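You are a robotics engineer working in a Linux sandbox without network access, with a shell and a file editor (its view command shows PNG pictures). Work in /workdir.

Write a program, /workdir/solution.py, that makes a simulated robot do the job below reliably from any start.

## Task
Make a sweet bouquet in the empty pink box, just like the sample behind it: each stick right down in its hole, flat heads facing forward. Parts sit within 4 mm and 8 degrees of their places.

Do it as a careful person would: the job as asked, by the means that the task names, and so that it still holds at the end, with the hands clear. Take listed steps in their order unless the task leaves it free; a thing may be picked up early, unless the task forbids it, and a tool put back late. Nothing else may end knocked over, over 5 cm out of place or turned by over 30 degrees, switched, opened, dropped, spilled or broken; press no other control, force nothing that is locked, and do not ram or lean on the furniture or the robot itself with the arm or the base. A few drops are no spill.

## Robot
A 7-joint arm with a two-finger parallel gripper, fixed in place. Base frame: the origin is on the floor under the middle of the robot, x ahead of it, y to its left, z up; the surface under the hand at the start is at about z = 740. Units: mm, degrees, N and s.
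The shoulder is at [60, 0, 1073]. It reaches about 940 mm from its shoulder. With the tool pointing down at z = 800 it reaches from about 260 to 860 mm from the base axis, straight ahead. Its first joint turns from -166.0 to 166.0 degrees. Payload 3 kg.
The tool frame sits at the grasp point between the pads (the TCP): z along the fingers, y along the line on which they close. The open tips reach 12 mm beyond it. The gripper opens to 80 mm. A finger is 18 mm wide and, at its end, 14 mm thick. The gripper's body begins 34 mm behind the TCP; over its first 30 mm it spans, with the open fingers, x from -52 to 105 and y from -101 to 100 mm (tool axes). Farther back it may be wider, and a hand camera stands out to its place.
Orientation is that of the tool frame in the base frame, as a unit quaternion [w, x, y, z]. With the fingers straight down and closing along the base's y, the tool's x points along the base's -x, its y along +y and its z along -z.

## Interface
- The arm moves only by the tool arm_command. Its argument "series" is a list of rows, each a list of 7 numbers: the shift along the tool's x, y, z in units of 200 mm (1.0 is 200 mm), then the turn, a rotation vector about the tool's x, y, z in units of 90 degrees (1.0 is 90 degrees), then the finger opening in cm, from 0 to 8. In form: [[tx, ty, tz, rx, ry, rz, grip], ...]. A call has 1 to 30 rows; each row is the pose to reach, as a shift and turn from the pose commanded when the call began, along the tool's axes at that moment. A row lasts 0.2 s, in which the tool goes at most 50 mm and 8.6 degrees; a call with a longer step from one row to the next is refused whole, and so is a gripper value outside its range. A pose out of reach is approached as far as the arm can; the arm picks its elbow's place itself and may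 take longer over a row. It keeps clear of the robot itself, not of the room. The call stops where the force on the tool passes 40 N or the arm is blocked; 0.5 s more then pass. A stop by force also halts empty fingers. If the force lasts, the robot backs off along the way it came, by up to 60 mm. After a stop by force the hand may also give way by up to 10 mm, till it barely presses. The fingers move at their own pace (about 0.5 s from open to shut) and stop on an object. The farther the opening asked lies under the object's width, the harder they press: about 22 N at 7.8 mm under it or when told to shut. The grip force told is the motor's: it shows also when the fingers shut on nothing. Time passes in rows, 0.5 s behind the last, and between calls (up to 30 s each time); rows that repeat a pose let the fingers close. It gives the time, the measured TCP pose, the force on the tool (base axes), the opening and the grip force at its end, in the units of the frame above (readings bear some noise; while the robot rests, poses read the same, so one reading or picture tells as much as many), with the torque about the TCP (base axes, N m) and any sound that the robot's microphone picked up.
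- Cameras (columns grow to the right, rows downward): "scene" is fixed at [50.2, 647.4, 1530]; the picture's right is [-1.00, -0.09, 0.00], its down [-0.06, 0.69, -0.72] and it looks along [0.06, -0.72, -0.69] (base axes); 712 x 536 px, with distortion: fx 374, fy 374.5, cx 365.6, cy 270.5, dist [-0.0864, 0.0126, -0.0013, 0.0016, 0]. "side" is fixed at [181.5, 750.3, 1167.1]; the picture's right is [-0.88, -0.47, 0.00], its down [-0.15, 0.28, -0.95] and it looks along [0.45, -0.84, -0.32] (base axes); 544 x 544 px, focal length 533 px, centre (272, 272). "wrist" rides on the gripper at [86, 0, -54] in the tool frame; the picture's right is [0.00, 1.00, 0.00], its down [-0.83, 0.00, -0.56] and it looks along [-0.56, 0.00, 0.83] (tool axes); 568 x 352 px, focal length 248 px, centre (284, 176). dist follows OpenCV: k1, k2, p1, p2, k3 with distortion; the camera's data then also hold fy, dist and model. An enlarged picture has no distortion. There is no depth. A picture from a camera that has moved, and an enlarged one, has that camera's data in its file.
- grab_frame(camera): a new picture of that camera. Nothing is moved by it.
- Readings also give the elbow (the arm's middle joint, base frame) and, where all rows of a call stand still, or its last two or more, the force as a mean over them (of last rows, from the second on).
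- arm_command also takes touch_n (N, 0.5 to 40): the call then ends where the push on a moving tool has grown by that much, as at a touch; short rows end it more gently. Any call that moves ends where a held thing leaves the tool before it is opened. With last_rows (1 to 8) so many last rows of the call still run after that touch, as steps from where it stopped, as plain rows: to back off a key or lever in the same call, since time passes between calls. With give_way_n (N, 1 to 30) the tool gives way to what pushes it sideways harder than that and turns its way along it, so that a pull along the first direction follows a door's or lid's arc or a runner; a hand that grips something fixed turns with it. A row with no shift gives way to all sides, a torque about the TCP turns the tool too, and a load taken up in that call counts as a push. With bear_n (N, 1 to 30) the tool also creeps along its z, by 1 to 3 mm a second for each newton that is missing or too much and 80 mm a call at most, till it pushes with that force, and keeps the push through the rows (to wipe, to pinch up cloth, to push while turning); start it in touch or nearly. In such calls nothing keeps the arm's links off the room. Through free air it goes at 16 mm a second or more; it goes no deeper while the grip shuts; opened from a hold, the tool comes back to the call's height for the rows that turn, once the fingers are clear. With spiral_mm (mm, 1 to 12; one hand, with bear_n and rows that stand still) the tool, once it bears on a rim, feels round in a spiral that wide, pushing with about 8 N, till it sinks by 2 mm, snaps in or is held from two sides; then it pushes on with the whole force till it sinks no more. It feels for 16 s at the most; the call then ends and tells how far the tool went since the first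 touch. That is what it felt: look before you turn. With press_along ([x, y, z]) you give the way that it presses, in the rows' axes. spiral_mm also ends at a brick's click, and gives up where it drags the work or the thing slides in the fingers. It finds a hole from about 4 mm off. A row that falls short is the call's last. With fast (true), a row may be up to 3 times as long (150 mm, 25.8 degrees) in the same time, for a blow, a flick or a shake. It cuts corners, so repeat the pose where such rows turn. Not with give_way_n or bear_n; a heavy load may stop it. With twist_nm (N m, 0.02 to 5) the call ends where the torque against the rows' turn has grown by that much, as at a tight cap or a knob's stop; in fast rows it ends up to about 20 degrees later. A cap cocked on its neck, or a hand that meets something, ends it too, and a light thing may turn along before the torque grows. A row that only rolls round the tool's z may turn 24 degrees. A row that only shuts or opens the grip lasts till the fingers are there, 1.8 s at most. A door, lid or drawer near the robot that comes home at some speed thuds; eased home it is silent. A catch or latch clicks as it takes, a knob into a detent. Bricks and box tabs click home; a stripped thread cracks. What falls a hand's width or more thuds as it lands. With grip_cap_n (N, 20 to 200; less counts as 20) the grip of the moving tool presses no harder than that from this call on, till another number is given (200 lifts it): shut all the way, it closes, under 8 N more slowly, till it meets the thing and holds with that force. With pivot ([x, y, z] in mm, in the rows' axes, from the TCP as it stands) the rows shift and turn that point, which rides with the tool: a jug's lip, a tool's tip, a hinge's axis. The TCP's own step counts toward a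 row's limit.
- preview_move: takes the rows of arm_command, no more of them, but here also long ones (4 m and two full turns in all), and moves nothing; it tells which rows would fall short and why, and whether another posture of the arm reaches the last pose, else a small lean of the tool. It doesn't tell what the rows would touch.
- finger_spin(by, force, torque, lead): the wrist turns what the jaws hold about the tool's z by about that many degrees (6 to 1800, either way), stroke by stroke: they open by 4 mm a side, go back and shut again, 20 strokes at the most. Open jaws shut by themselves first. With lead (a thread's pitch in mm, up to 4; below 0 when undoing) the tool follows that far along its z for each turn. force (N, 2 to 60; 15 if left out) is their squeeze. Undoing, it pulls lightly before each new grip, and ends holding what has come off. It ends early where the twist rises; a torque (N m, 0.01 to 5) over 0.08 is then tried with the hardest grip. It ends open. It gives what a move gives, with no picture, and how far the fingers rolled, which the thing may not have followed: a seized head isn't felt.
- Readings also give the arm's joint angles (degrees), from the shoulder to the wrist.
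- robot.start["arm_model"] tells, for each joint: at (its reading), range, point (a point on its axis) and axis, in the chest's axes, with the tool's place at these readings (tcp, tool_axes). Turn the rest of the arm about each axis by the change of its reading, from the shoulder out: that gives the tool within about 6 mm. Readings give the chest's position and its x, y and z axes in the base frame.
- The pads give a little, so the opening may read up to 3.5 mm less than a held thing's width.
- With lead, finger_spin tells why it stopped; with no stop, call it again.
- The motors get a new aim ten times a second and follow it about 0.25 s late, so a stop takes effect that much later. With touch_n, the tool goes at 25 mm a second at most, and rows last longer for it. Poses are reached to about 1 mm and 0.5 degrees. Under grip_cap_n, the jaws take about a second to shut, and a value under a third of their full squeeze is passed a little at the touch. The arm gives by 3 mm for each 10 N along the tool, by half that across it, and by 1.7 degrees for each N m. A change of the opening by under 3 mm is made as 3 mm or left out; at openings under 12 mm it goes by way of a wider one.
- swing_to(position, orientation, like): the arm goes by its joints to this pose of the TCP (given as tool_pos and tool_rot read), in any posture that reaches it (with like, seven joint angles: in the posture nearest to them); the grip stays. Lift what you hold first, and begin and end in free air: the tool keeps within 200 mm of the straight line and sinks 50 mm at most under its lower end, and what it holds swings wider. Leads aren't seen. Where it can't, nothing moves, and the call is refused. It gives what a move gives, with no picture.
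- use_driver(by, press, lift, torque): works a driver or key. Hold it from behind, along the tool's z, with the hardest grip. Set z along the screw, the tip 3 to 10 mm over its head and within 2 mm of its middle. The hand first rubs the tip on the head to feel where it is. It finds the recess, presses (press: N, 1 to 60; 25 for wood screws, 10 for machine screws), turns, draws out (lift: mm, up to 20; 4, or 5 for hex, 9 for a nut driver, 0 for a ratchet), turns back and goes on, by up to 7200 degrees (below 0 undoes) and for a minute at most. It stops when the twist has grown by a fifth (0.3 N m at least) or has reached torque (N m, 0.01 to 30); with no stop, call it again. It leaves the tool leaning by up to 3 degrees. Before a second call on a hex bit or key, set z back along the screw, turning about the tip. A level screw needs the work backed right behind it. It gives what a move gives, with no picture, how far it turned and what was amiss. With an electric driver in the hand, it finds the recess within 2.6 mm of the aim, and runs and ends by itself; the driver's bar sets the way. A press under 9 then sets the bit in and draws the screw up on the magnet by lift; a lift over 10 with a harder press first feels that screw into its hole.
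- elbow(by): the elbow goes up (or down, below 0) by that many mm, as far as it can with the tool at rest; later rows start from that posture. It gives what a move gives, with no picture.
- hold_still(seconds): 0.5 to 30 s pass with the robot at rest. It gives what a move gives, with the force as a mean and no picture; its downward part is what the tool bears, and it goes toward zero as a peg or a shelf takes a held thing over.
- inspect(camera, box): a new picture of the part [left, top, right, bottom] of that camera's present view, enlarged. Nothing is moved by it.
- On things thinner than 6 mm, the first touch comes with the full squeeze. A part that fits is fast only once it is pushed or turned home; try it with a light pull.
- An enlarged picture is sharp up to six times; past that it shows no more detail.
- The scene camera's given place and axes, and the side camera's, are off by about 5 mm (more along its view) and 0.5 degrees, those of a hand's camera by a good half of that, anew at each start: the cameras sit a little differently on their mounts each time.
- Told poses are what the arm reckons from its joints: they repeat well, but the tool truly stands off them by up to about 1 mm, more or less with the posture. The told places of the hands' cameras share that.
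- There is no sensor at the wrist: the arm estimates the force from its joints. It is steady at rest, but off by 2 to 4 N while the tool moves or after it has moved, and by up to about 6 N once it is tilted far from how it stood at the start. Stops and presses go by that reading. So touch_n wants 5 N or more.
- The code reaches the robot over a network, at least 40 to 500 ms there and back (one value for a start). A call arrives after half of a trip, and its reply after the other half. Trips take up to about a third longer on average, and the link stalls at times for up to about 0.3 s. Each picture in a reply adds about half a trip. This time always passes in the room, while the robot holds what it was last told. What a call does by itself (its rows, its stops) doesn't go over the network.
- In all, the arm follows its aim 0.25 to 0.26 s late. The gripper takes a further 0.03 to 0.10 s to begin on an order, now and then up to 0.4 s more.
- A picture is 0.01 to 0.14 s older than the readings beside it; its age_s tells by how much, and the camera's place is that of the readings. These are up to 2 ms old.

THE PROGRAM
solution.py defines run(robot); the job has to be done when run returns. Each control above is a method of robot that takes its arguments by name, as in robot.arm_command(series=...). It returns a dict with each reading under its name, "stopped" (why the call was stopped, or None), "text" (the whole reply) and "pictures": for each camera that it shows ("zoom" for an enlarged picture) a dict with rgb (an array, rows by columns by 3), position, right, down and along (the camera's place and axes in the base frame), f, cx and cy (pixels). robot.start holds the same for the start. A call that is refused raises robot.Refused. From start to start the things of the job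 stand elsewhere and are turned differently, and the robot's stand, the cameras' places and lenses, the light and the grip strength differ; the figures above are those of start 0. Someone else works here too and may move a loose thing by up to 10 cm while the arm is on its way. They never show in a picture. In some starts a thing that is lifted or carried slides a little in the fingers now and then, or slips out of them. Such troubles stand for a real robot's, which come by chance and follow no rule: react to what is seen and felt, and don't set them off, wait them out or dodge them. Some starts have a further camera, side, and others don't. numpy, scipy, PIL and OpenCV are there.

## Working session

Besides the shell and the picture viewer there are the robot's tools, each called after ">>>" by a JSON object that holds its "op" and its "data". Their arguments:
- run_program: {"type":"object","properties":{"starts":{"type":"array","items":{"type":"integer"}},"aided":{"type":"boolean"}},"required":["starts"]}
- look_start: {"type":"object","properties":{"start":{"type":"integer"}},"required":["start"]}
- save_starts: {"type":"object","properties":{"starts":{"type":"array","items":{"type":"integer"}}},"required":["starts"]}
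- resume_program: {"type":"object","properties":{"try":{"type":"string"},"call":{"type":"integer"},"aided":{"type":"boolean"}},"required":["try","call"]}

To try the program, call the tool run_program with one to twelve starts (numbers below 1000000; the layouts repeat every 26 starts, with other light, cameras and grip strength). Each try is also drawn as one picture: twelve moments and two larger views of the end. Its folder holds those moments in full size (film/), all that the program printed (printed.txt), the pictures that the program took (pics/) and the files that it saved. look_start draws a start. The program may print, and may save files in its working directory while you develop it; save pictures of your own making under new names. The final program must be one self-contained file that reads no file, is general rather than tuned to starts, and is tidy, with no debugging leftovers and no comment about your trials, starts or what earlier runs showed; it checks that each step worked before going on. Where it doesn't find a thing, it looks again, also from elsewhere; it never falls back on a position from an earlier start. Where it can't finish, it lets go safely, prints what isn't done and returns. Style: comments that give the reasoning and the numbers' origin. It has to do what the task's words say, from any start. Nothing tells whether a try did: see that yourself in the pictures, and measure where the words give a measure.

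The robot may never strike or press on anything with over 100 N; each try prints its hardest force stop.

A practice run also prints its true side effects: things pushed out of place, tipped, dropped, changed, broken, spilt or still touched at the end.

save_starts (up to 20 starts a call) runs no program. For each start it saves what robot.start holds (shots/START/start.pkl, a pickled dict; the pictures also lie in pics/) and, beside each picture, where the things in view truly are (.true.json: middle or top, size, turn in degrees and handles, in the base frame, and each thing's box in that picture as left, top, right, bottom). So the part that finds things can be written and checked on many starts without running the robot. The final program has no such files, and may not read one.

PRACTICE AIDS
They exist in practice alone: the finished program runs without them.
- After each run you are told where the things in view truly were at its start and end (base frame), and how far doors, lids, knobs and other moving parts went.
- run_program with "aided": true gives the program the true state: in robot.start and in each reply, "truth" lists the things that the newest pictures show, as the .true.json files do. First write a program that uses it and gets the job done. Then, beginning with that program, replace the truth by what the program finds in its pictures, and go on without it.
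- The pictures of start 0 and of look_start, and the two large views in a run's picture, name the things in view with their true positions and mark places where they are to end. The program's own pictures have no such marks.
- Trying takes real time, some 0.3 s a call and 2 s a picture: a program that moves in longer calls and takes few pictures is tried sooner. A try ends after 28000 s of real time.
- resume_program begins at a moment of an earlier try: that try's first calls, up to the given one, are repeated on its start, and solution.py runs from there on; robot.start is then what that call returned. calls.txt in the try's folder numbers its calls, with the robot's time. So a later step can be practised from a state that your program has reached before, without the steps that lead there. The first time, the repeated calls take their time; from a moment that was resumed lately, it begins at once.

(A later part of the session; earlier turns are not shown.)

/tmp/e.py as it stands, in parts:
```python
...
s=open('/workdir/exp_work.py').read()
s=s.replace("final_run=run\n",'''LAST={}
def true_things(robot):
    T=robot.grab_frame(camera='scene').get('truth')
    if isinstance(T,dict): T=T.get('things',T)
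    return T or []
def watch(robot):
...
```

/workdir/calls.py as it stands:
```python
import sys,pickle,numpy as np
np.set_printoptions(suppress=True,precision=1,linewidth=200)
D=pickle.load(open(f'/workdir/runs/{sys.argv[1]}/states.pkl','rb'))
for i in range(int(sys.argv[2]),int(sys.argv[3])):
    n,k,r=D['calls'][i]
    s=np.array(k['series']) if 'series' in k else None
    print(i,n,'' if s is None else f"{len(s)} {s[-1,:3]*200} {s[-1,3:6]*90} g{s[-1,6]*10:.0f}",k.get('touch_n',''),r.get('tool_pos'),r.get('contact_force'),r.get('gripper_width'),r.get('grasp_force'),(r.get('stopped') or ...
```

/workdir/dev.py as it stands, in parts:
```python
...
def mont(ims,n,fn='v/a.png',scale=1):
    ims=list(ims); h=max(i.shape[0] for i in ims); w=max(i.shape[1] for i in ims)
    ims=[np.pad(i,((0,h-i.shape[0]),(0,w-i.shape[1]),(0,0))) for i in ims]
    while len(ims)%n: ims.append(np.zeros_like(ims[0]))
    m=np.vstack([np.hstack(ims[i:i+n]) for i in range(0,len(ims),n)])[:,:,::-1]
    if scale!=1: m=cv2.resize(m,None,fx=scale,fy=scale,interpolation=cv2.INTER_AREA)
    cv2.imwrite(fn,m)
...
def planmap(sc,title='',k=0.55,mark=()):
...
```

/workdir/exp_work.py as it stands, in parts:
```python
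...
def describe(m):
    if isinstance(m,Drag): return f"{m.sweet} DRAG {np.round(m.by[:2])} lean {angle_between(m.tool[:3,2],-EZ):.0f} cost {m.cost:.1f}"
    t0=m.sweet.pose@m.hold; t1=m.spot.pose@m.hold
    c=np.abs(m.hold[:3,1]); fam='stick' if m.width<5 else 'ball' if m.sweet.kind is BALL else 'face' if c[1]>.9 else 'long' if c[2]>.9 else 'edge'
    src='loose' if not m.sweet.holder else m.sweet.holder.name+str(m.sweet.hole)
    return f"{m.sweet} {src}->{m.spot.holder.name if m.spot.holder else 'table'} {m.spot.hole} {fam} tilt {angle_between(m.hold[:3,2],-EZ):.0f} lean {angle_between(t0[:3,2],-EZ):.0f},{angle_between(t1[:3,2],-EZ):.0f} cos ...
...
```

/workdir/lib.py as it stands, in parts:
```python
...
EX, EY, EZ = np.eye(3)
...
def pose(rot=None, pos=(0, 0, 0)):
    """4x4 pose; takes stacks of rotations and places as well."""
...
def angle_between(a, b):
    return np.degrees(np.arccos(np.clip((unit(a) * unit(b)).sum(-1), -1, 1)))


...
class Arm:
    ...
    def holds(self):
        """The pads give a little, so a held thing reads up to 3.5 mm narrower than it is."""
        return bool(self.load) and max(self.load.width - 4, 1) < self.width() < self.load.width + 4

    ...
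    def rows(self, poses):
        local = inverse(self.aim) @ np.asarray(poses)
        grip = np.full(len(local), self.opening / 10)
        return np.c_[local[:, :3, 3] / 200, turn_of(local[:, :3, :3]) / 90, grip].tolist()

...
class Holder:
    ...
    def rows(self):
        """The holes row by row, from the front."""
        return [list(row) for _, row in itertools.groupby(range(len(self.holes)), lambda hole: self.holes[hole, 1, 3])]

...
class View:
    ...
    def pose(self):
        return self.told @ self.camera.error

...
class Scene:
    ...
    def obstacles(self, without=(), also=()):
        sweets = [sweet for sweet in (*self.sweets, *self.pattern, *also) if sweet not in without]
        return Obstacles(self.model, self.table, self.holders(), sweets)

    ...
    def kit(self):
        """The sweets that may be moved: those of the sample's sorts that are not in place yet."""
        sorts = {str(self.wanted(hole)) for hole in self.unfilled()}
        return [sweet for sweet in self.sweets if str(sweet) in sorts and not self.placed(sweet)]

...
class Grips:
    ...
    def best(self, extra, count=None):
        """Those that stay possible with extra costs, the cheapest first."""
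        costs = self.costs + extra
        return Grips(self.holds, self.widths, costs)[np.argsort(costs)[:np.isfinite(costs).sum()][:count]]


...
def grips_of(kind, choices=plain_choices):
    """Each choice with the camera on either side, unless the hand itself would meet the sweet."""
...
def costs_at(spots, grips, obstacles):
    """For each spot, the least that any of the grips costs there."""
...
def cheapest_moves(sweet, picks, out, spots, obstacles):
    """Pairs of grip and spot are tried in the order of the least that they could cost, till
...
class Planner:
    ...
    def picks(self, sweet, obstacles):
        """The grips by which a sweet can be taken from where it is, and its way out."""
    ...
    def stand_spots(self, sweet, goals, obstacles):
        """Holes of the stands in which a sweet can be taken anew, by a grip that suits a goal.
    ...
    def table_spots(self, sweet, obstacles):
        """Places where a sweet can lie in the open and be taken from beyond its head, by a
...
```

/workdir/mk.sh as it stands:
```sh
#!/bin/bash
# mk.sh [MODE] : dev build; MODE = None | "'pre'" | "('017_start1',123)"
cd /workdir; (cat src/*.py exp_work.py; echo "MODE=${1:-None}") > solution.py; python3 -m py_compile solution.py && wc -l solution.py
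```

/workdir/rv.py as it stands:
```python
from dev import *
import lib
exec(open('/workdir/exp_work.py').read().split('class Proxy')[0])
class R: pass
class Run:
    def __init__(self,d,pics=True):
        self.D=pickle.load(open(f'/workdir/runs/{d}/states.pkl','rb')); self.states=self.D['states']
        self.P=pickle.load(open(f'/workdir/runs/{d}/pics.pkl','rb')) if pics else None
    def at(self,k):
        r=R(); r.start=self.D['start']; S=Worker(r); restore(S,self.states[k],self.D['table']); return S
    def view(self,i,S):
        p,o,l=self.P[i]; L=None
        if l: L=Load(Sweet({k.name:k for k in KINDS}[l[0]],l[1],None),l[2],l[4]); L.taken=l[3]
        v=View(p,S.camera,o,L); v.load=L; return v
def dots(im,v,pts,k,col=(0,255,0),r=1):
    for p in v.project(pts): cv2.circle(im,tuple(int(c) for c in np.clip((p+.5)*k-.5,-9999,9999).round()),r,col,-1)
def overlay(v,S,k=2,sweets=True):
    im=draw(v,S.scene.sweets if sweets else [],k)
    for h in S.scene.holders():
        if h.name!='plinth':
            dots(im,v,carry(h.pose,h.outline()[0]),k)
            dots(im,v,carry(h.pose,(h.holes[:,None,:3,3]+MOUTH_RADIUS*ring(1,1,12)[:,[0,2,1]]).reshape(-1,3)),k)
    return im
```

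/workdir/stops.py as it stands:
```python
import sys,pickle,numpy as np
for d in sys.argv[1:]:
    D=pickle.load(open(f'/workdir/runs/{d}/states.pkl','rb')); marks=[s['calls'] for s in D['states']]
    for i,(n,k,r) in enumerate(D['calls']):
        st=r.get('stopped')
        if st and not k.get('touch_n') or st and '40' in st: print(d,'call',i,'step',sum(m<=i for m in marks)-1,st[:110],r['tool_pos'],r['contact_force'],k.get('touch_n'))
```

```bash
cd /workdir
cut -c1-150 runs/033_start24/log.txt | grep -v "holder True\|sight\|check\|TRUE" | head -70; ./mk.sh
```

```text
#0 call 543 pic 3 plan 6s pink bow loose->table None stick tilt 120 lean 59,15 cost 28.2
      settle 63.4 38.8
   shut True 2.7 4.5 [ 3.2 -1.4  0.5] [-0.5 -0.5  0.2]
      settle 35.7 35.6
      stop 24.0 [-0.6  0.9 -0.5]
      stop 14.2 [-0.2 -0.2  1.7]
   down 10.3 True [ 0.1  0.4 -1.7]
      settle 34.5 34.5
   lies [-3.3 -9.4 -3.3] 134.1 48.1
#1 call 566 pic 6 plan 6s blue swirl stand3->stand 8 edge tilt 15 lean 14,15 cost 8.0
   shut True 38.4 40.0 [-0.6  0.8 -0.6] [-0.1 -0.1  0.5]
      settle 35.7 26.8
   load True turn [-0.5  0.4  0.1] tip [ 0.6  0.9 -0.2] w 38.4 at [  0. -40.   0.]
   down 0.2 True [-1.1  0.8  1.5]
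#2 call 587 pic 10 plan 4s blue swirl stand8->box 6 face tilt 0 lean 1,12 cost 0.0
   shut True 12.1 12.0 [0.6 0.  0. ] [-0.6  0.   0.1]
   load True turn [-0.1  0.7  0. ] tip [ 1.4  0.2 -0. ] w 12.1 at [40. -0. 60.]
   down -0.4 False [-1.8 -0.2  3.9]
#3 call 605 pic 14 plan 5s pink swirl loose->stand 1 edge tilt 80 lean 10,80 cost 25.3
   shut True 38.2 40.0 [ 0.4  0.4 -0.6] [-0.2 -0.3  0.4]
   load True turn [-0.4 -2.8  0.6] tip [-1.4 -0.8 -4.8] w 38.2 at [-0.  0.  0.]
   down -0.9 True [ 1.4 -1.5  2.4]
#4 call 623 pic 18 plan 2s pink swirl stand1->box 8 face tilt 0 lean 1,4 cost 0.0
   shut True 12.1 12.0 [0.  0.5 0.4] [0.2 0.3 0.2]
   load True turn [-0.1  0.4  0. ] tip [ 0.7  0.2 -0. ] w 12.1 at [ -0. -80.  -0.]
   down -0.1 False [-2.3  1.4  3.6]
#5 call 647 pic 25 plan 3s gold star stand0->box 10 face tilt 0 lean 1,17 cost 0.0
   shut True 12.1 12.0 [ 0.1  0.  -0.5] [ 0.2 -0.  -0.4]
   load True turn [-0.1  0.   0. ] tip [ 0.   0.3 -0. ] w 12.1 at [  0. -40.  -0.]
   down -1.8 False [0.  0.7 1.5]
#6 call 665 pic 29 plan 2s gold star stand1->box 14 face tilt 0 lean 1,17 cost 0.0
      settle 30.6 21.1
   shut True 12.1 12.0 [-1.   1.   0.9] [ 0.3 -0.4  0.1]
   load True turn [-0.2  0.7  0. ] tip [ 1.8  0.6 -0. ] w 12.1 at [  0. -40.  -0.]
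   down -1.0 False [ 0.3 -0.2  1.5]
#7 call 683 pic 33 plan 3s orange toffee stand3->box 11 face tilt 0 lean 1,9 cost 0.0
   shut True 13.9 14.0 [-2.   1.2  1.2] [-0.   0.1 -0.4]
   load True turn [-0.2 -0.7  0. ] tip [-1.9  0.6 -0. ] w 13.9 at [  0. -40.   0.]
   down -0.1 False [-1.2  1.1  4.1]
#8 call 701 pic 37 plan 7s orange toffee loose->box 12 edge tilt 60 lean 30,60 cost 20.0
   shut True 31.6 33.0 [-1.9  0.1  0.6] [0.  0.2 0.1]
   load True turn [-0.2 -0.   0.4] tip [-0.   1.2 -0. ] w 31.6 at [-0. 80. 60.]
   holder None [0. 0.] 0.0
      stop 3.9 [-0.6  0.1  1.4]
   down 1.4 True [-0.7  0.2  1.6]
#9 call 722 pic 41 plan 0s orange toffee box12->box 12 face tilt 0 lean 3,2 cost 0.0
   shut True 13.9 14.0 [0.3 0.7 0. ] [-0.2  0.1  0. ]
   down -0.9 False [-0.6  1.   1.3]
#10 call 733 pic 42 plan 4s orange toffee loose->box 13 stick tilt 90 lean 14,90 cost 32.2
   shut True 2.7 4.5 [-0.6  0.5 -1.4] [-0.   0.2  0.4]
   load True turn [-0.   1.1 -0.2] tip [0.2 0.3 1.4] w 2.7 at [-80. -80.   0.]
   down -2.1 True [ 0.7 -0.8  2.6]
   down -2.1 True [ 1.1 -1.4  3.1]
#11 call 762 pic 49 plan 0s orange toffee box13->box 13 face tilt 0 lean 11,9 cost 0.0
   shut True 13.9 14.0 [-0.2  0.9  0.2] [-0.4  0.2 -0.1]
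   down -0.5 False [-1.7  0.3  3.9]
      settle 32.9 32.9
#12 call 781 pic 53 plan 17s
SURVEY pics 53 68 54 s lacking [] ['pink bow [337. 209. 748.] q0.48']
#13 call 812 pic 68 plan 4s pink bow loose->table None edge tilt 50 lean 40,40 cost 44.0
   shut True 44.4 45.0 [1.7 0.4 0.4] [-0.5  0.1 -0.3]
      stop 9.4 [-1.4  0.4  1.4]
   down 6.9 True [-1.3  0.4  1.3]
   lies [-0.8 -1.1  2.8] 4.3 44.2
#14 call 831 pic 71 plan 4s pink bow loose->stand 0 edge tilt 40 lean 46,40 cost 34.5
   shut True 44.0 45.0 [-2.4  0.8 -0.2] [ 0.2 -0.1  0.3]
SURPRISE the arm was stopped on its way (stopped in row 22: the held thing left the tool; the commanded pose is now the measured one)
      settle 34.1 34.2
      settle 32.1 25.9
SURVEY [434.  214.6 849. ] pics 72 77 23 s lacking [] ['pink bow [421. 260. 748.] q0.51']
2795 solution.py
```

>>> {"op": "run_program", "data": {"starts": [128,104,105,129], "aided": true}}

```text
start 128: the program ran to its end; ended at 2397 s after 938 calls; force stops 1, the hardest at 40 N; side effects: none; picture: runs/034_start128/film.png
truly, at the start (base frame, mm): bouquet box middle [482.0, 453.0, 762.0], turned -166.0 degrees; ball lollipop middle [193.0, 638.0, 785.0], turned -48.0 degrees; ball lollipop middle [293.0, 529.0, 785.0], turned -48.0 degrees; swirl lollipop middle [238.0, 678.0, 806.0], turned -47.0 degrees; bow pick middle [253.0, 775.0, 748.0], turned 55.0 degrees; swirl lollipop middle [339.0, 571.0, 806.0], turned -48.0 degrees; toffee pick middle [297.0, 806.0, 745.0], turned 88.0 degrees; star pick middle [334.0, 665.0, 828.0], turned -47.0 degrees; toffee pick middle [382.0, 611.0, 831.0], turned -48.0 degrees; ball lollipop middle [550.0, 265.0, 785.0], turned -41.0 degrees; ball lollipop middle [612.0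, 147.0, 753.0], turned -81.0 degrees; ball lollipop middle [732.0, 126.0, 753.0], turned -91.0 degrees; swirl lollipop middle [590.0, 311.0, 806.0], turned -41.0 degrees; swirl lollipop middle [749.0, 456.0, 746.0], turned -137.0 degrees; star pick middle [632.0, 357.0, 828.0], turned -41.0 degrees; toffee pick middle [752.0, 197.0, 763.0], turned -68.0 degrees
truly, at the end (base frame, mm): bouquet box middle [482.0, 453.0, 762.0], turned -166.0 degrees; ball lollipop middle [439.0, 460.0, 793.0], turned 44.0 degrees; ball lollipop middle [555.0, 488.0, 792.0], turned 74.0 degrees; swirl lollipop middle [510.0, 443.0, 815.0], turned -166.0 degrees; bow pick middle [248.0, 775.0, 748.0], turned 60.0 degrees; swirl lollipop middle [420.0, 422.0, 813.0], turned 13.0 degrees; toffee pick middle [490.0, 407.0, 840.0], turned -166.0 degrees; star pick middle [583.0, 430.0, 833.0], turned -166.0 degrees; toffee pick middle [541.0, 419.0, 839.0], turned -167.0 degrees; ball lollipop middle [477.0, 470.0, 794.0], turned -104.0 degrees; ball lollipop middle [401.0, 451.0, 792.0], turned 143.0 degrees; ball lollipop middle [517.0, 478.0, 793.0], turned 54.0 degrees; swirl lollipop middle [552.0, 454.0, 813.0], turned 14.0 degrees; swirl lollipop middle [462.0, 433.0, 815.0], turned -167.0 degrees; star pick middle [403.0, 386.0, 833.0], turned 14.0 degrees; toffee pick middle [753.0, 195.0, 763.0], turned -66.0 degrees
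t 2562 MB 554 pics 222 steps 50 surprises 1 unfilled [0, 13] TRUE worst [355.8  90.   46. ] ['13:43.3/0', '0:355.8/46'] Not done: the orange toffee for hole 13 is not in its place.

start 104: the program ran to its end; ended at 1015 s after 492 calls; force stops 0; side effects: none; picture: runs/034_start104/film.png
truly, at the start (base frame, mm): bouquet box middle [535.0, -47.0, 762.0], turned -53.0 degrees; ball lollipop middle [520.0, 284.0, 785.0], turned -87.0 degrees; ball lollipop middle [528.0, 136.0, 785.0], turned -87.0 degrees; swirl lollipop middle [581.0, 286.0, 806.0], turned -87.0 degrees; bow pick middle [586.0, 214.0, 774.0], turned -87.0 degrees; swirl lollipop middle [590.0, 140.0, 806.0], turned -87.0 degrees; toffee pick middle [642.0, 289.0, 831.0], turned -87.0 degrees; star pick middle [646.0, 215.0, 828.0], turned -87.0 degrees; toffee pick middle [649.0, 143.0, 831.0], turned -87.0 degrees; ball lollipop middle [530.0, -269.0, 785.0], turned -95.0 degrees; ball lollipop middle [524.0, -342.0, 785.0], turned -95.0 degrees; ball lollipop middle [517.0, -416.0, 785.0], turned -95.0 degrees; swirl lollipop middle [644.0, -189.0, 746.0], turned 62.0 degrees; swirl lollipop middle [694.0, -168.0, 746.0], turned -169.0 degrees; star pick middle [652.0, -280.0, 828.0], turned -95.0 degrees; toffee pick middle [639.0, -426.0, 831.0], turned -95.0 degrees
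truly, at the end (base frame, mm): bouquet box middle [535.0, -47.0, 762.0], turned -53.0 degrees; ball lollipop middle [547.0, -89.0, 793.0], turned 3.0 degrees; ball lollipop middle [571.0, -119.0, 792.0], turned 135.0 degrees; swirl lollipop middle [534.0, -18.0, 815.0], turned -53.0 degrees; bow pick middle [497.0, -77.0, 783.0], turned 127.0 degrees; swirl lollipop middle [589.0, -92.0, 813.0], turned -52.0 degrees; toffee pick middle [574.0, -20.0, 840.0], turned 127.0 degrees; star pick middle [629.0, -92.0, 833.0], turned 127.0 degrees; toffee pick middle [603.0, -57.0, 839.0], turned 127.0 degrees; ball lollipop middle [523.0, -58.0, 794.0], turned -59.0 degrees; ball lollipop middle [475.0, 6.0, 792.0], turned -71.0 degrees; ball lollipop middle [499.0, -25.0, 793.0], turned -73.0 degrees; swirl lollipop middle [507.0, 17.0, 813.0], turned -52.0 degrees; swirl lollipop middle [563.0, -57.0, 815.0], turned -53.0 degrees; star pick middle [516.0, 54.0, 833.0], turned -54.0 degrees; toffee pick middle [543.0, 20.0, 839.0], turned -53.0 degrees
t 1202 MB 457 pics 117 steps 21 surprises 0 unfilled [] TRUE worst [3.1 3.  1. ] [] The bouquet is made: 15 sweets stand as in the sample.

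start 105: the program ran to its end; ended at 1088 s after 468 calls; force stops 0; side effects: none; picture: runs/034_start105/film.png
truly, at the start (base frame, mm): bouquet box middle [563.0, 59.0, 762.0], turned -139.0 degrees; ball lollipop middle [521.0, 411.0, 785.0], turned -87.0 degrees; ball lollipop middle [529.0, 262.0, 785.0], turned -87.0 degrees; swirl lollipop middle [582.0, 413.0, 806.0], turned -87.0 degrees; bow pick middle [587.0, 340.0, 774.0], turned -87.0 degrees; swirl lollipop middle [589.0, 189.0, 746.0], turned -74.0 degrees; toffee pick middle [644.0, 415.0, 831.0], turned -87.0 degrees; star pick middle [647.0, 341.0, 828.0], turned -87.0 degrees; toffee pick middle [655.0, 267.0, 831.0], turned -87.0 degrees; ball lollipop middle [542.0, -108.0, 785.0], turned -90.0 degrees; ball lollipop middle [500.0, -184.0, 753.0], turned 2.0 degrees; ball lollipop middle [402.0, -288.0, 753.0], turned -16.0 degrees; swirl lollipop middle [606.0, -108.0, 806.0], turned -90.0 degrees; swirl lollipop middle [606.0, -256.0, 806.0], turned -90.0 degrees; star pick middle [665.0, -110.0, 828.0], turned -90.0 degrees; toffee pick middle [665.0, -256.0, 831.0], turned -90.0 degrees
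truly, at the end (base frame, mm): bouquet box middle [563.0, 59.0, 762.0], turned -139.0 degrees; ball lollipop middle [582.0, 98.0, 793.0], turned -78.0 degrees; ball lollipop middle [611.0, 124.0, 792.0], turned 104.0 degrees; swirl lollipop middle [591.0, 63.0, 815.0], turned 41.0 degrees; bow pick middle [530.0, 95.0, 783.0], turned 40.0 degrees; swirl lollipop middle [624.0, 92.0, 813.0], turned 41.0 degrees; toffee pick middle [590.0, 22.0, 840.0], turned -139.0 degrees; star pick middle [524.0, -37.0, 833.0], turned 41.0 degrees; toffee pick middle [556.0, -8.0, 839.0], turned -139.0 degrees; ball lollipop middle [550.0, 71.0, 794.0], turned -138.0 degrees; ball lollipop middle [492.0, 20.0, 792.0], turned 149.0 degrees; ball lollipop middle [522.0, 45.0, 793.0], turned 93.0 degrees; swirl lollipop middle [522.0, 2.0, 813.0], turned -139.0 degrees; swirl lollipop middle [555.0, 31.0, 815.0], turned -139.0 degrees; star pick middle [663.0, 85.0, 833.0], turned 41.0 degrees; toffee pick middle [630.0, 56.0, 839.0], turned 41.0 degrees
t 1188 MB 471 pics 117 steps 24 surprises 0 unfilled [] TRUE worst [4.2 3.  1. ] ['12:4.2/0'] The bouquet is made: 15 sweets stand as in the sample.

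start 129: the program ran to its end; ended at 1172 s after 494 calls; force stops 0; side effects: none; picture: runs/034_start129/film.png
truly, at the start (base frame, mm): bouquet box middle [481.0, 434.0, 762.0], turned 163.0 degrees; ball lollipop middle [197.0, 646.0, 785.0], turned -41.0 degrees; ball lollipop middle [310.0, 550.0, 785.0], turned -41.0 degrees; swirl lollipop middle [238.0, 692.0, 806.0], turned -41.0 degrees; bow pick middle [294.0, 645.0, 774.0], turned -41.0 degrees; swirl lollipop middle [351.0, 597.0, 806.0], turned -41.0 degrees; toffee pick middle [279.0, 738.0, 831.0], turned -41.0 degrees; star pick middle [335.0, 689.0, 828.0], turned -41.0 degrees; toffee pick middle [390.0, 642.0, 831.0], turned -41.0 degrees; ball lollipop middle [566.0, 272.0, 785.0], turned -45.0 degrees; ball lollipop middle [712.0, 125.0, 753.0], turned -69.0 degrees; ball lollipop middle [554.0, 140.0, 753.0], turned -76.0 degrees; swirl lollipop middle [611.0, 317.0, 806.0], turned -45.0 degrees; swirl lollipop middle [715.0, 212.0, 806.0], turned -45.0 degrees; star pick middle [654.0, 358.0, 828.0], turned -45.0 degrees; toffee pick middle [822.0, 400.0, 747.0], turned -135.0 degrees
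truly, at the end (base frame, mm): bouquet box middle [481.0, 434.0, 762.0], turned 163.0 degrees; ball lollipop middle [525.0, 439.0, 793.0], turned 109.0 degrees; ball lollipop middle [561.0, 427.0, 792.0], turned -156.0 degrees; swirl lollipop middle [500.0, 412.0, 815.0], turned -17.0 degrees; bow pick middle [494.0, 480.0, 783.0], turned -16.0 degrees; swirl lollipop middle [542.0, 399.0, 813.0], turned -17.0 degrees; toffee pick middle [515.0, 375.0, 839.0], turned -17.0 degrees; star pick middle [557.0, 363.0, 833.0], turned -17.0 degrees; toffee pick middle [465.0, 391.0, 840.0], turned -16.0 degrees; ball lollipop middle [485.0, 451.0, 794.0], turned -134.0 degrees; ball lollipop middle [410.0, 471.0, 792.0], turned 81.0 degrees; ball lollipop middle [447.0, 461.0, 793.0], turned 50.0 degrees; swirl lollipop middle [412.0, 439.0, 813.0], turned -17.0 degrees; swirl lollipop middle [453.0, 425.0, 815.0], turned 162.0 degrees; star pick middle [379.0, 416.0, 833.0], turned -16.0 degrees; toffee pick middle [421.0, 404.0, 839.0], turned 163.0 degrees
t 1261 MB 491 pics 127 steps 25 surprises 0 unfilled [] TRUE worst [3.2 3.  1. ] [] The bouquet is made: 15 sweets stand as in the sample.
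```

```bash
cd /workdir
cut -c1-160 runs/034_start128/log.txt | grep "^#\|SURP\|SURV\|Not\|Stop" | head -70; python3 stops.py 034_start128 | head
```

```text
SURVEY pics 0 37 385 s lacking [] ['red ball [586. 144. 754.] q0.78', 'orange toffee [801. 218. 750.] q0.83', 'pink swirl [720. 486. 746.] q0.76', 'yellow ball 
#0 call 79 pic 37 plan 9s gold star stand2->stand 3 face tilt 0 lean 2,0 cost 6.0
#1 call 97 pic 41 plan 4s pink swirl DRAG [-28.  10.] lean 20 cost 32.0
#2 call 109 pic 44 plan 3s pink swirl loose->stand 2 edge tilt 66 lean 40,66 cost 18.9
#3 call 127 pic 48 plan 3s green ball stand8->box 3 ball tilt 15 lean 15,17 cost 0.5
#4 call 145 pic 52 plan 2s red ball stand2->box 1 ball tilt 15 lean 14,1 cost 0.5
#5 call 163 pic 56 plan 2s yellow ball stand0->box 4 ball tilt 15 lean 15,21 cost 0.5
#6 call 183 pic 60 plan 6s red ball loose->stand 0 ball tilt 90 lean 3,90 cost 12.8
#7 call 204 pic 64 plan 2s red ball stand0->box 5 ball tilt 15 lean 14,29 cost 0.5
#8 call 224 pic 68 plan 19s blue swirl stand5->box 6 face tilt 0 lean 1,12 cost 0.0
#9 call 241 pic 72 plan 17s blue swirl stand5->box 9 edge tilt 15 lean 14,19 cost 2.1
#10 call 259 pic 76 plan 0s blue swirl box9->box 9 face tilt 0 lean 14,12 cost 0.0
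#11 call 270 pic 77 plan 18s pink swirl stand3->box 7 face tilt 0 lean 1,4 cost 0.0
#12 call 288 pic 81 plan 18s blue swirl box6->stand 5 face tilt 0 lean 13,0 cost 6.0
#13 call 305 pic 85 plan 18s pink swirl stand2->box 8 face tilt 0 lean 1,4 cost 0.0
#14 call 323 pic 89 plan 18s blue swirl stand5->box 6 face tilt 0 lean 1,12 cost 0.0
#15 call 345 pic 96 plan 19s pink swirl box7->stand 8 face tilt 0 lean 6,0 cost 12.0
#16 call 361 pic 100 plan 19s blue swirl box6->stand 7 face tilt 0 lean 14,0 cost 9.0
#17 call 378 pic 104 plan 20s pink swirl stand8->box 7 face tilt 0 lean 1,4 cost 0.0
#18 call 394 pic 108 plan 19s pink swirl box7->stand 2 face tilt 0 lean 5,0 cost 15.0
#19 call 410 pic 112 plan 19s blue swirl stand7->box 6 face tilt 0 lean 2,12 cost 0.0
#20 call 426 pic 116 plan 17s pink swirl stand2->box 7 face tilt 0 lean 1,4 cost 0.0
#21 call 442 pic 120 plan 23s red ball box1->stand 8 ball tilt 15 lean 21,15 cost 9.5
#22 call 460 pic 124 plan 2s red ball stand8->box 1 ball tilt 15 lean 16,20 cost 0.5
#23 call 477 pic 128 plan 24s red ball box1->stand 5 ball tilt 15 lean 15,15 cost 12.5
#24 call 496 pic 132 plan 2s red ball stand5->box 1 ball tilt 15 lean 15,20 cost 0.5
#25 call 514 pic 136 plan 17s orange toffee stand8->box 11 face tilt 0 lean 1,9 cost 0.0
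#26 call 533 pic 140 plan 18s gold star stand7->box 10 face tilt 0 lean 2,17 cost 0.0
#27 call 552 pic 144 plan 17s gold star stand3->box 14 face tilt 0 lean 1,17 cost 0.0
#28 call 569 pic 148 plan 2s yellow ball loose->table None ball tilt 90 lean 1,0 cost 18.2
#29 call 588 pic 151 plan 2s yellow ball loose->table None ball tilt 90 lean 7,0 cost 27.0
#30 call 605 pic 154 plan 3s yellow ball loose->table None ball tilt 90 lean 6,0 cost 32.4
#31 call 622 pic 157 plan 3s yellow ball loose->table None ball tilt 90 lean 5,0 cost 37.7
#32 call 639 pic 160 plan 3s yellow ball loose->table None ball tilt 90 lean 6,0 cost 43.7
#33 call 656 pic 163 plan 3s yellow ball loose->table None ball tilt 90 lean 5,0 cost 49.5
#34 call 674 pic 166 plan 3s yellow ball loose->table None ball tilt 105 lean 18,15 cost 61.3
#35 call 692 pic 169 plan 3s yellow ball loose->table None ball tilt 105 lean 18,15 cost 66.9
#36 call 710 pic 172 plan 3s yellow ball loose->table None ball tilt 90 lean 13,0 cost 69.0
#37 call 727 pic 175 plan 3s yellow ball loose->table None ball tilt 90 lean 5,0 cost 73.1
#38 call 745 pic 178 plan 3s yellow ball loose->table None ball tilt 90 lean 11,0 cost 79.3
#39 call 762 pic 181 plan 3s yellow ball loose->table None ball tilt 90 lean 8,0 cost 87.5
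SURPRISE a yellow ball is no longer where it was
SURVEY [340.1 220.  753.8] pics 182 187 22 s lacking [] ['orange toffee [800. 216. 750.] q0.83', 'orange toffee [351. 805. 747.] q0.66', 'pink bow [238. 784. 75
#40 call 782 pic 190 plan 3s yellow ball loose->table None ball tilt 90 lean 13,0 cost 86.1
#41 call 802 pic 193 plan 3s yellow ball loose->table None ball tilt 90 lean 12,0 cost 91.1
#42 call 819 pic 196 plan 3s yellow ball loose->table None ball tilt 90 lean 5,0 cost 97.1
#43 call 837 pic 199 plan 7s yellow ball loose->box 2 ball tilt 49 lean 33,48 cost 8.7
#44 call 861 pic 205 plan 11s pink bow DRAG [-15. -26.] lean 10 cost 21.2
#45 call 874 pic 208 plan 4s orange toffee DRAG [-141.   51.] lean 30 cost 55.2
#46 call 886 pic 211 plan 10s orange toffee DRAG [-138. -116.] lean 30 cost 30.2
#47 call 900 pic 214 plan 7s orange toffee loose->stand 8 edge tilt 50 lean 40,50 cost 18.9
#48 call 919 pic 218 plan 2s orange toffee stand8->box 12 face tilt 0 lean 2,2 cost 0.0
Stopped: dev cap.
Not done: the pink bow for hole 0 is not in its place.
Not done: the orange toffee for hole 13 is not in its place.
034_start128 call 867 step 44 stopped in row 5: the force on the tool passed its limit at 40 N (the readings are from after the stop); the c [230.8, 782.8, 771.7] [0.9, 0.5, -1.1] None
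```

```bash
cd /workdir && grep -n "12\b" runs/034_start105/log.txt | grep "box\|check\|TRUE" | cut -c1-150; grep -A8 "box 12" runs/034_start105/log.txt | cut -c1-150
```

```text
60:#7 call 183 pic 55 plan 0s blue swirl box6->box 6 face tilt 0 lean 14,12 cost 0.0
105:#12 call 273 pic 71 plan 1s blue swirl stand3->box 9 edge tilt 52 lean 51,63 cost 5.6
115:#13 call 291 pic 75 plan 0s blue swirl box9->box 9 face tilt 0 lean 14,12 cost 0.0
165:#18 call 379 pic 95 plan 2s orange toffee stand2->box 12 face tilt 0 lean 1,2 cost 0.0
202:   check 12 77.5 [ 2.1 -1.2 -0.2] -0.9
227:   check 12 87.5 [ 2.4 -1.1 -0.4] -1.4
241:   TRUE 12 orange toffee [ 4.  -1.4  0. ] tilt 3.0 yaw 0.0
#18 call 379 pic 95 plan 2s orange toffee stand2->box 12 face tilt 0 lean 1,2 cost 0.0
   holder True [-0.1  0. ] 0.1
   sight 75.0 [-0.3  0.1  0. ] [-0.2  0.1  0.2]
   shut True 14.1 14.0 [-1.3 -1.3  0.8] [-0.  -0.4 -0.4]
   load True turn [0.1 0.7 0. ] tip [ 1.9 -0.3 -0. ] w 14.1 at [ -0. -40.   0.]
   holder True [-0.1  0.1] 0.0
   down -1.4 False [ 0.  -1.7  3.6]
   sight 83.3 [-0.4  0.2 -0. ] [-0.2 -0.1  0.1]
      TRUE moved toffee pick [590.0, 22.0, 840.0] yaw -139.0 tilt 3 53
```

```bash
cd /workdir && sed -n 110,184p src/c_things.py; grep -h "TRUE 12" runs/0{27,28,29,31,32,33,34}*/log.txt | cut -c1-100
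```

```text
        """False if both lie outside the same face."""
        local = carry(inverse(self.pose), [point, eye]) + self.size[2] / 2 * EZ
        return not ((local.min(0) > self.size / 2) | (local.max(0) < -self.size / 2)).any()

    def outline(self, step=6.0):
        """Points along the top's rim, with their outward normals."""
        points, normals = [], []
        for axis, side in itertools.product((0, 1), (-1, 1)):
            along = span(-self.size[1 - axis] / 2, self.size[1 - axis] / 2, step)[:, None]
            normal = side * np.eye(3)[axis]
            points.append(normal * self.size / 2 + along * np.eye(3)[1 - axis])
            normals.append(np.tile(normal, (len(along), 1)))
        return np.vstack(points), np.vstack(normals)


def box_distance(excess):
    """Signed distance from a box, given by how much each coordinate passes its half size."""
    axes = np.moveaxis(excess, -1, 0)
    return np.sqrt(sum(np.maximum(axis, 0) ** 2 for axis in axes)) + np.minimum(functools.reduce(np.maximum, axes), 0)


def bouquet_box(name, upright=0.0):
    """Each hole as x, y and the angle by which it fans out sideways (the sample's sticks)."""
    rows = {-48: [(0, 0)], -16: [(0, 0), (38, 7), (76, 14)], 16: [(20, 4), (60, 12)],
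            47: [(0, 0), (38, 8.7), (76, 17)]}
    holes = sorted({(side * x, y, side * fan or upright) for y, row in rows.items() for x, fan in row
                    for side in (-1, 1)}, key=lambda hole: (hole[1], hole[0]))
    return Holder(name, (210, 132, 45), holes, "white")


def stand():
    holes = [(x, y, 0) for y in (-61.7, 0, 61.7) for x in (-74, 0, 74)]
    return Holder("stand", (190, 160, 36), holes, "dark")


def plinth(sample):
    block = Holder("plinth", (236, 158, PLINTH_HEIGHT), [], "wood")
    block.pose = shifted(sample.pose, -sample.size[2] * EZ)
    return block


class Sweet:
    def __init__(self, kind, colour, place, holder=None, hole=None):
        self.kind, self.colour, self.pose = kind, colour, place
        self.holder, self.hole = holder, hole       # where its stick is in, if anywhere
        self.quality, self.seen_close = 0.0, False
        self.fault = 0.0        # how badly it stands in its hole: over 1 is worth a pinch, over 1.5 is wrong
        self.doubted = False    # one picture has missed it here, but a closer look did not

    def __str__(self):
        return f"{self.colour} {self.kind.name}"

    def shade(self):
        return "ribbon" if self.kind is BOW and abs(self.pose[2, 1]) > 0.5 else self.colour

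    def body(self):
        return np.c_[carry(self.pose, self.kind.body[:, :3]), self.kind.body[:, 3]]


# The hand as boxes in the tool frame (lower and upper corner): the told sizes, and the rest
# as pictures of the hand show it. A finger's y counts from its pad.
FINGER = np.array([((-9, 0, -8), (9, 14, 12)),
                   ((-10.5, 4, -18), (10.5, 21, -8)),
                   ((-10.5, 8, -34), (10.5, 27, -18))], float)
PALM = np.array([((-22, -103, -120), (22, 105, -34)),       # body and its cable
                 ((-52, -25, -84), (-22, 25, -40)),         # block on the body's back
                 ((68, -14, -78), (106, 14, -35)),          # camera
                 ((22, -7, -96), (72, 7, -56)),             # its bracket
                 ((-33, -50, -100), (33, 50, -65)),         # flange
                 ((10, -80, -145), (80, -10, -100))], float)    # knob on the last link


def box_points(boxes, step):
    """Points over boxes, their corners among them."""
    return np.vstack([lattice(*[span(*ends, step) for ends in box.T]) for box in boxes])
   TRUE 12 orange toffee [ 3.5 -0.6  0. ] tilt 3.0 yaw 1.0
   TRUE 12 orange toffee [ 3.1 -1.8  0. ] tilt 3.0 yaw 0.0
   TRUE 12 orange toffee [ 3.3 -1.3  0. ] tilt 3.0 yaw 0.0
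   TRUE 12 orange toffee [2.6 0.1 0. ] tilt 3.0 yaw 0.0
   TRUE 12 orange toffee [3.6 0.4 0. ] tilt 3.0 yaw -1.0
   TRUE 12 orange toffee [ 2.5 -0.4  0. ] tilt 2.0 yaw 0.0
   TRUE 12 orange toffee [3.2 0.5 0. ] tilt 3.0 yaw 0.0
   TRUE 12 orange toffee [ 4.1 -0.2  0. ] tilt 3.0 yaw 0.0
   TRUE 12 orange toffee [3.  1.2 0. ] tilt 3.0 yaw 0.0
   TRUE 12 orange toffee [2. 1. 0.] tilt 1.0 yaw 0.0
   TRUE 12 orange toffee [3.7 0.5 0. ] tilt 3.0 yaw 0.0
   TRUE 12 orange toffee [3.9 1.7 0. ] tilt 3.0 yaw 0.0
   TRUE 12 orange toffee [ 3.8 -0.1  0. ] tilt 3.0 yaw 0.0
   TRUE 12 orange toffee [ 3.3 -0.5  0. ] tilt 3.0 yaw 0.0
   TRUE 12 orange toffee [3.4 0.1 0. ] tilt 3.0 yaw 0.0
   TRUE 12 orange toffee [ 3.1 -1.1  0. ] tilt 3.0 yaw 0.0
   TRUE 12 orange toffee [ 242.4 -103.4  -93. ] tilt 90.0 yaw -88.0
   TRUE 12 orange toffee [3.7 0.4 0. ] tilt 3.0 yaw 0.0
   TRUE 12 orange toffee [ 2.2 -0.   0. ] tilt 2.0 yaw 0.0
   TRUE 12 orange toffee [ 2.3 -0.1  0. ] tilt 2.0 yaw 1.0
   TRUE 12 orange toffee [ 3.1 -1.   0. ] tilt 3.0 yaw 1.0
   TRUE 12 orange toffee [3.8 0.6 0. ] tilt 3.0 yaw 0.0
   TRUE 12 orange toffee [ 3.3 -0.3  0. ] tilt 3.0 yaw 0.0
   TRUE 12 orange toffee [ 3.4 -1.1  0. ] tilt 3.0 yaw -1.0
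   TRUE 12 orange toffee [3.1 0.9 0. ] tilt 2.0 yaw 0.0
   TRUE 12 orange toffee [3.4 0.4 0. ] tilt 3.0 yaw 0.0
   TRUE 12 orange toffee [ 3.  -0.4  0. ] tilt 3.0 yaw -1.0
   TRUE 12 orange toffee [2.3 0.4 0. ] tilt 1.0 yaw 0.0
   TRUE 12 orange toffee [ 4.  -1.4  0. ] tilt 3.0 yaw 0.0
   TRUE 12 orange toffee [ 3.  -0.4  0. ] tilt 3.0 yaw 0.0
   TRUE 12 orange toffee [ 3.  -1.2  0. ] tilt 3.0 yaw 1.0
```

```bash
cd /workdir && grep -A14 "^#44" runs/034_start128/log.txt | cut -c1-170; python3 calls.py 034_start128 863 869 | cut -c1-260
```

```text
#44 call 861 pic 205 plan 11s pink bow DRAG [-15. -26.] lean 10 cost 21.2
      settle 43.4 4.5
   sight 38.5 [ 0.7 -0.7  0.1] [ 0.  -0.1 -0. ]
   press [ 0.3  0.3 -2.8]
   dragged [-4.4 -6.7 -3.5] stopped in row 5: the force on the tool passed its limit at 40 N (the readings are from after the stop); the commanded pose is now the measure
   lies [-1.2  6.  -0.3] 6.0 44.2
      TRUE moved toffee pick [292.0, 808.0, 745.0] yaw 90.0 tilt 88 5
#45 call 874 pic 208 plan 4s orange toffee DRAG [-141.   51.] lean 30 cost 55.2
   sight 79.3 [-3.5  3.   0. ] [0.1 0.7 0. ]
   press [ 0.2  0.8 -0.4]
   dragged [-138.8   51.6   -0.4] None [ 4.5 -1.4  6. ]
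      settle 35.9 35.9
   lies [ 3.2 -1.2 -0. ] 1.3 92.5
      TRUE moved toffee pick [157.0, 859.0, 747.0] yaw 90.0 tilt 90 144
#46 call 886 pic 211 plan 10s orange toffee DRAG [-138. -116.] lean 30 cost 30.2
863 elbow   [235.3, 789.9, 834.3] [2.0, 0.1, -1.8] 0.0 19.4  ['out of reach, approached as far as the arm can']
864 grab_frame   None None None None  []
865 arm_command 3 [ 0.4 -0.1 -0.7] [-0.1 -0.  -0. ] g0  [235.0, 790.0, 834.3] [2.1, 0.4, -1.8] 0.0 19.5  []
866 arm_command 24 [11.2  0.1 62.7] [-0. -0. -0.] g0 6.0 [235.5, 789.8, 772.4] [2.5, 1.0, 1.1] 0.0 18.9  []
867 arm_command 8 [14.8 26.  -2.6] [0. 0. 0.] g0  [230.8, 782.8, 771.7] [0.9, 0.5, -1.1] 0.0 0.0 stopped in row 5: the force on the tool  []
868 arm_command 6 [-10.3   0.  -59.1] [0. 0. 0.] g0  [231.0, 782.4, 831.6] [-0.2, 0.0, -2.1] 0.0 0.1  []
```

```bash
cd /workdir && cat > t1.py <<'E'
from rv import *
r=Run('034_start128',False)
ims=[]
for k in (8,12,29,44):
    S=r.at(k); ims.append(planmap(S.scene,f'#{k}',0.65))
    P=S.planner; sc=S.scene
    b=[s for s in sc.kit() if str(s)==('yellow ball' if k<44 else 'pink bow')][0]; print('#',k,P.rows(),b.pose[:3,3],b.pose[:3,2].round(2))
    ob=sc.obstacles([b]); picks,out=P.picks(b,ob); print(' out',out,len(picks))
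    for g in range(min(len(picks),5)):
        h=picks.holds[g]; print('  ',round(picks.costs[g],1),'w',picks.widths[g].round(),'tilt',angle_between(h[:3,2],-EZ).round(),'lean',angle_between((b.pose@h)[:3,2],-EZ).round(),h[:3,3])
    hole=2 if k<44 else 0
    goals=P.goals(b,[hole],ob); print(' goals',len(goals),costs_at(goals,grips_of(b.kind).best(0,150),ob).min(initial=np.inf))
    sp=P.stand_spots(b,goals,ob); print(' stand spots',len(sp),sorted({(round(s.cost),s.hole) for s in sp})[:5])
    if len(picks): print(' ',[describe(m) for m in cheapest_moves(b,picks,out,sp,ob)][:2])
    sp=P.table_spots(b,ob); print(' table spots',len(sp),sorted({(round(s.cost),*s.pose[:2,3].round()) for s in sp})[:5])
    if len(picks): print(' ',[describe(m) for m in cheapest_moves(b,picks,out,sp,ob)][:2])
mont(ims,2)
E
python3 t1.py
```

```text
# 8 [[2], [6, 7, 8, 9], [10, 11, 12, 13, 14], [0]] [706.3 126.9 753.8] [-1.  0.  0.]
 out [ 0.  0. 52.] 2
   3.1 w 27.0 tilt 90.0 lean 1.0 [0. 5. 0.]
   6.2 w 27.0 tilt 90.0 lean 1.0 [0. 5. 0.]
 goals 12 0.0
 stand spots 83 [(6, 0), (6, 1), (6, 2), (6, 6), (6, 7)]
  []
 table spots 60 [(15, np.float64(-80.0), np.float64(640.0)), (15, np.float64(-20.0), np.float64(580.0)), (15, np.float64(-20.0), np.float64(700.0)), (15, np.float64(340.0), np.float64(220.0)), (16, np.float64(-80.0), np.float64(640.0))]
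  ['yellow ball loose->table None ball tilt 90 lean 1,0 cost 18.3', 'yellow ball loose->table None ball tilt 90 lean 1,0 cost 18.3']
# 12 [[2], [8], [10, 11, 12, 13, 14], [0]] [706.3 126.9 753.8] [-1.  0.  0.]
 out [ 0.  0. 52.] 2
   3.1 w 27.0 tilt 90.0 lean 1.0 [0. 5. 0.]
   6.2 w 27.0 tilt 90.0 lean 1.0 [0. 5. 0.]
 goals 12 inf
 stand spots 0 []
  []
 table spots 60 [(15, np.float64(-80.0), np.float64(640.0)), (15, np.float64(-20.0), np.float64(580.0)), (15, np.float64(-20.0), np.float64(700.0)), (15, np.float64(340.0), np.float64(220.0)), (16, np.float64(-80.0), np.float64(640.0))]
  ['yellow ball loose->table None ball tilt 90 lean 1,0 cost 18.3', 'yellow ball loose->table None ball tilt 90 lean 1,0 cost 18.3']
# 29 [[2], [12, 13], [0]] [340.4 221.1 753.8] [ 0.5 -0.9  0. ]
 out [ 0.  0. 52.] 20
   5.8 w 27.0 tilt 105.0 lean 17.0 [ 0.   4.8 -1.3]
   5.8 w 27.0 tilt 90.0 lean 7.0 [0. 5. 0.]
   5.8 w 27.0 tilt 90.0 lean 7.0 [0. 5. 0.]
   6.2 w 27.0 tilt 90.0 lean 7.0 [0. 5. 0.]
   6.2 w 27.0 tilt 90.0 lean 7.0 [0. 5. 0.]
 goals 12 inf
 stand spots 0 []
  []
 table spots 52 [(21, np.float64(-80.0), np.float64(640.0)), (21, np.float64(-20.0), np.float64(580.0)), (21, np.float64(-20.0), np.float64(700.0)), (21, np.float64(340.0), np.float64(220.0)), (22, np.float64(-80.0), np.float64(640.0))]
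  ['yellow ball loose->table None ball tilt 90 lean 7,0 cost 27.0', 'yellow ball loose->table None ball tilt 90 lean 7,0 cost 27.0']
# 44 [[12, 13], [0]] [237.9 784.3 752.3] [-0.8  0.5  0.2]
 out [ 0.  0. 52.] 18
   14.2 w 45.0 tilt 70.0 lean 9.0 [0.  9.9 0. ]
   15.0 w 45.0 tilt 80.0 lean 6.0 [0.  8.9 4. ]
   15.1 w 45.0 tilt 80.0 lean 6.0 [0.  8.9 0. ]
   15.3 w 45.0 tilt 80.0 lean 6.0 [0.  8.9 0. ]
   15.4 w 4.0 tilt 75.0 lean 6.0 [  0.    9.6 -23. ]
 goals 2 7.47086080384562
 stand spots 174 [(16, 0), (16, 1), (16, 2), (16, 3), (16, 4)]
  ['pink bow loose->stand 0 edge tilt 80 lean 6,80 cost 36.9', 'pink bow loose->stand 0 edge tilt 80 lean 6,80 cost 37.0']
 table spots 52 [(19, np.float64(-80.0), np.float64(640.0)), (19, np.float64(-20.0), np.float64(580.0)), (19, np.float64(-20.0), np.float64(700.0)), (19, np.float64(340.0), np.float64(220.0)), (20, np.float64(-80.0), np.float64(640.0))]
  ['pink bow loose->table None edge tilt 70 lean 9,20 cost 33.4', 'pink bow loose->table None edge tilt 70 lean 9,20 cost 33.4']
```

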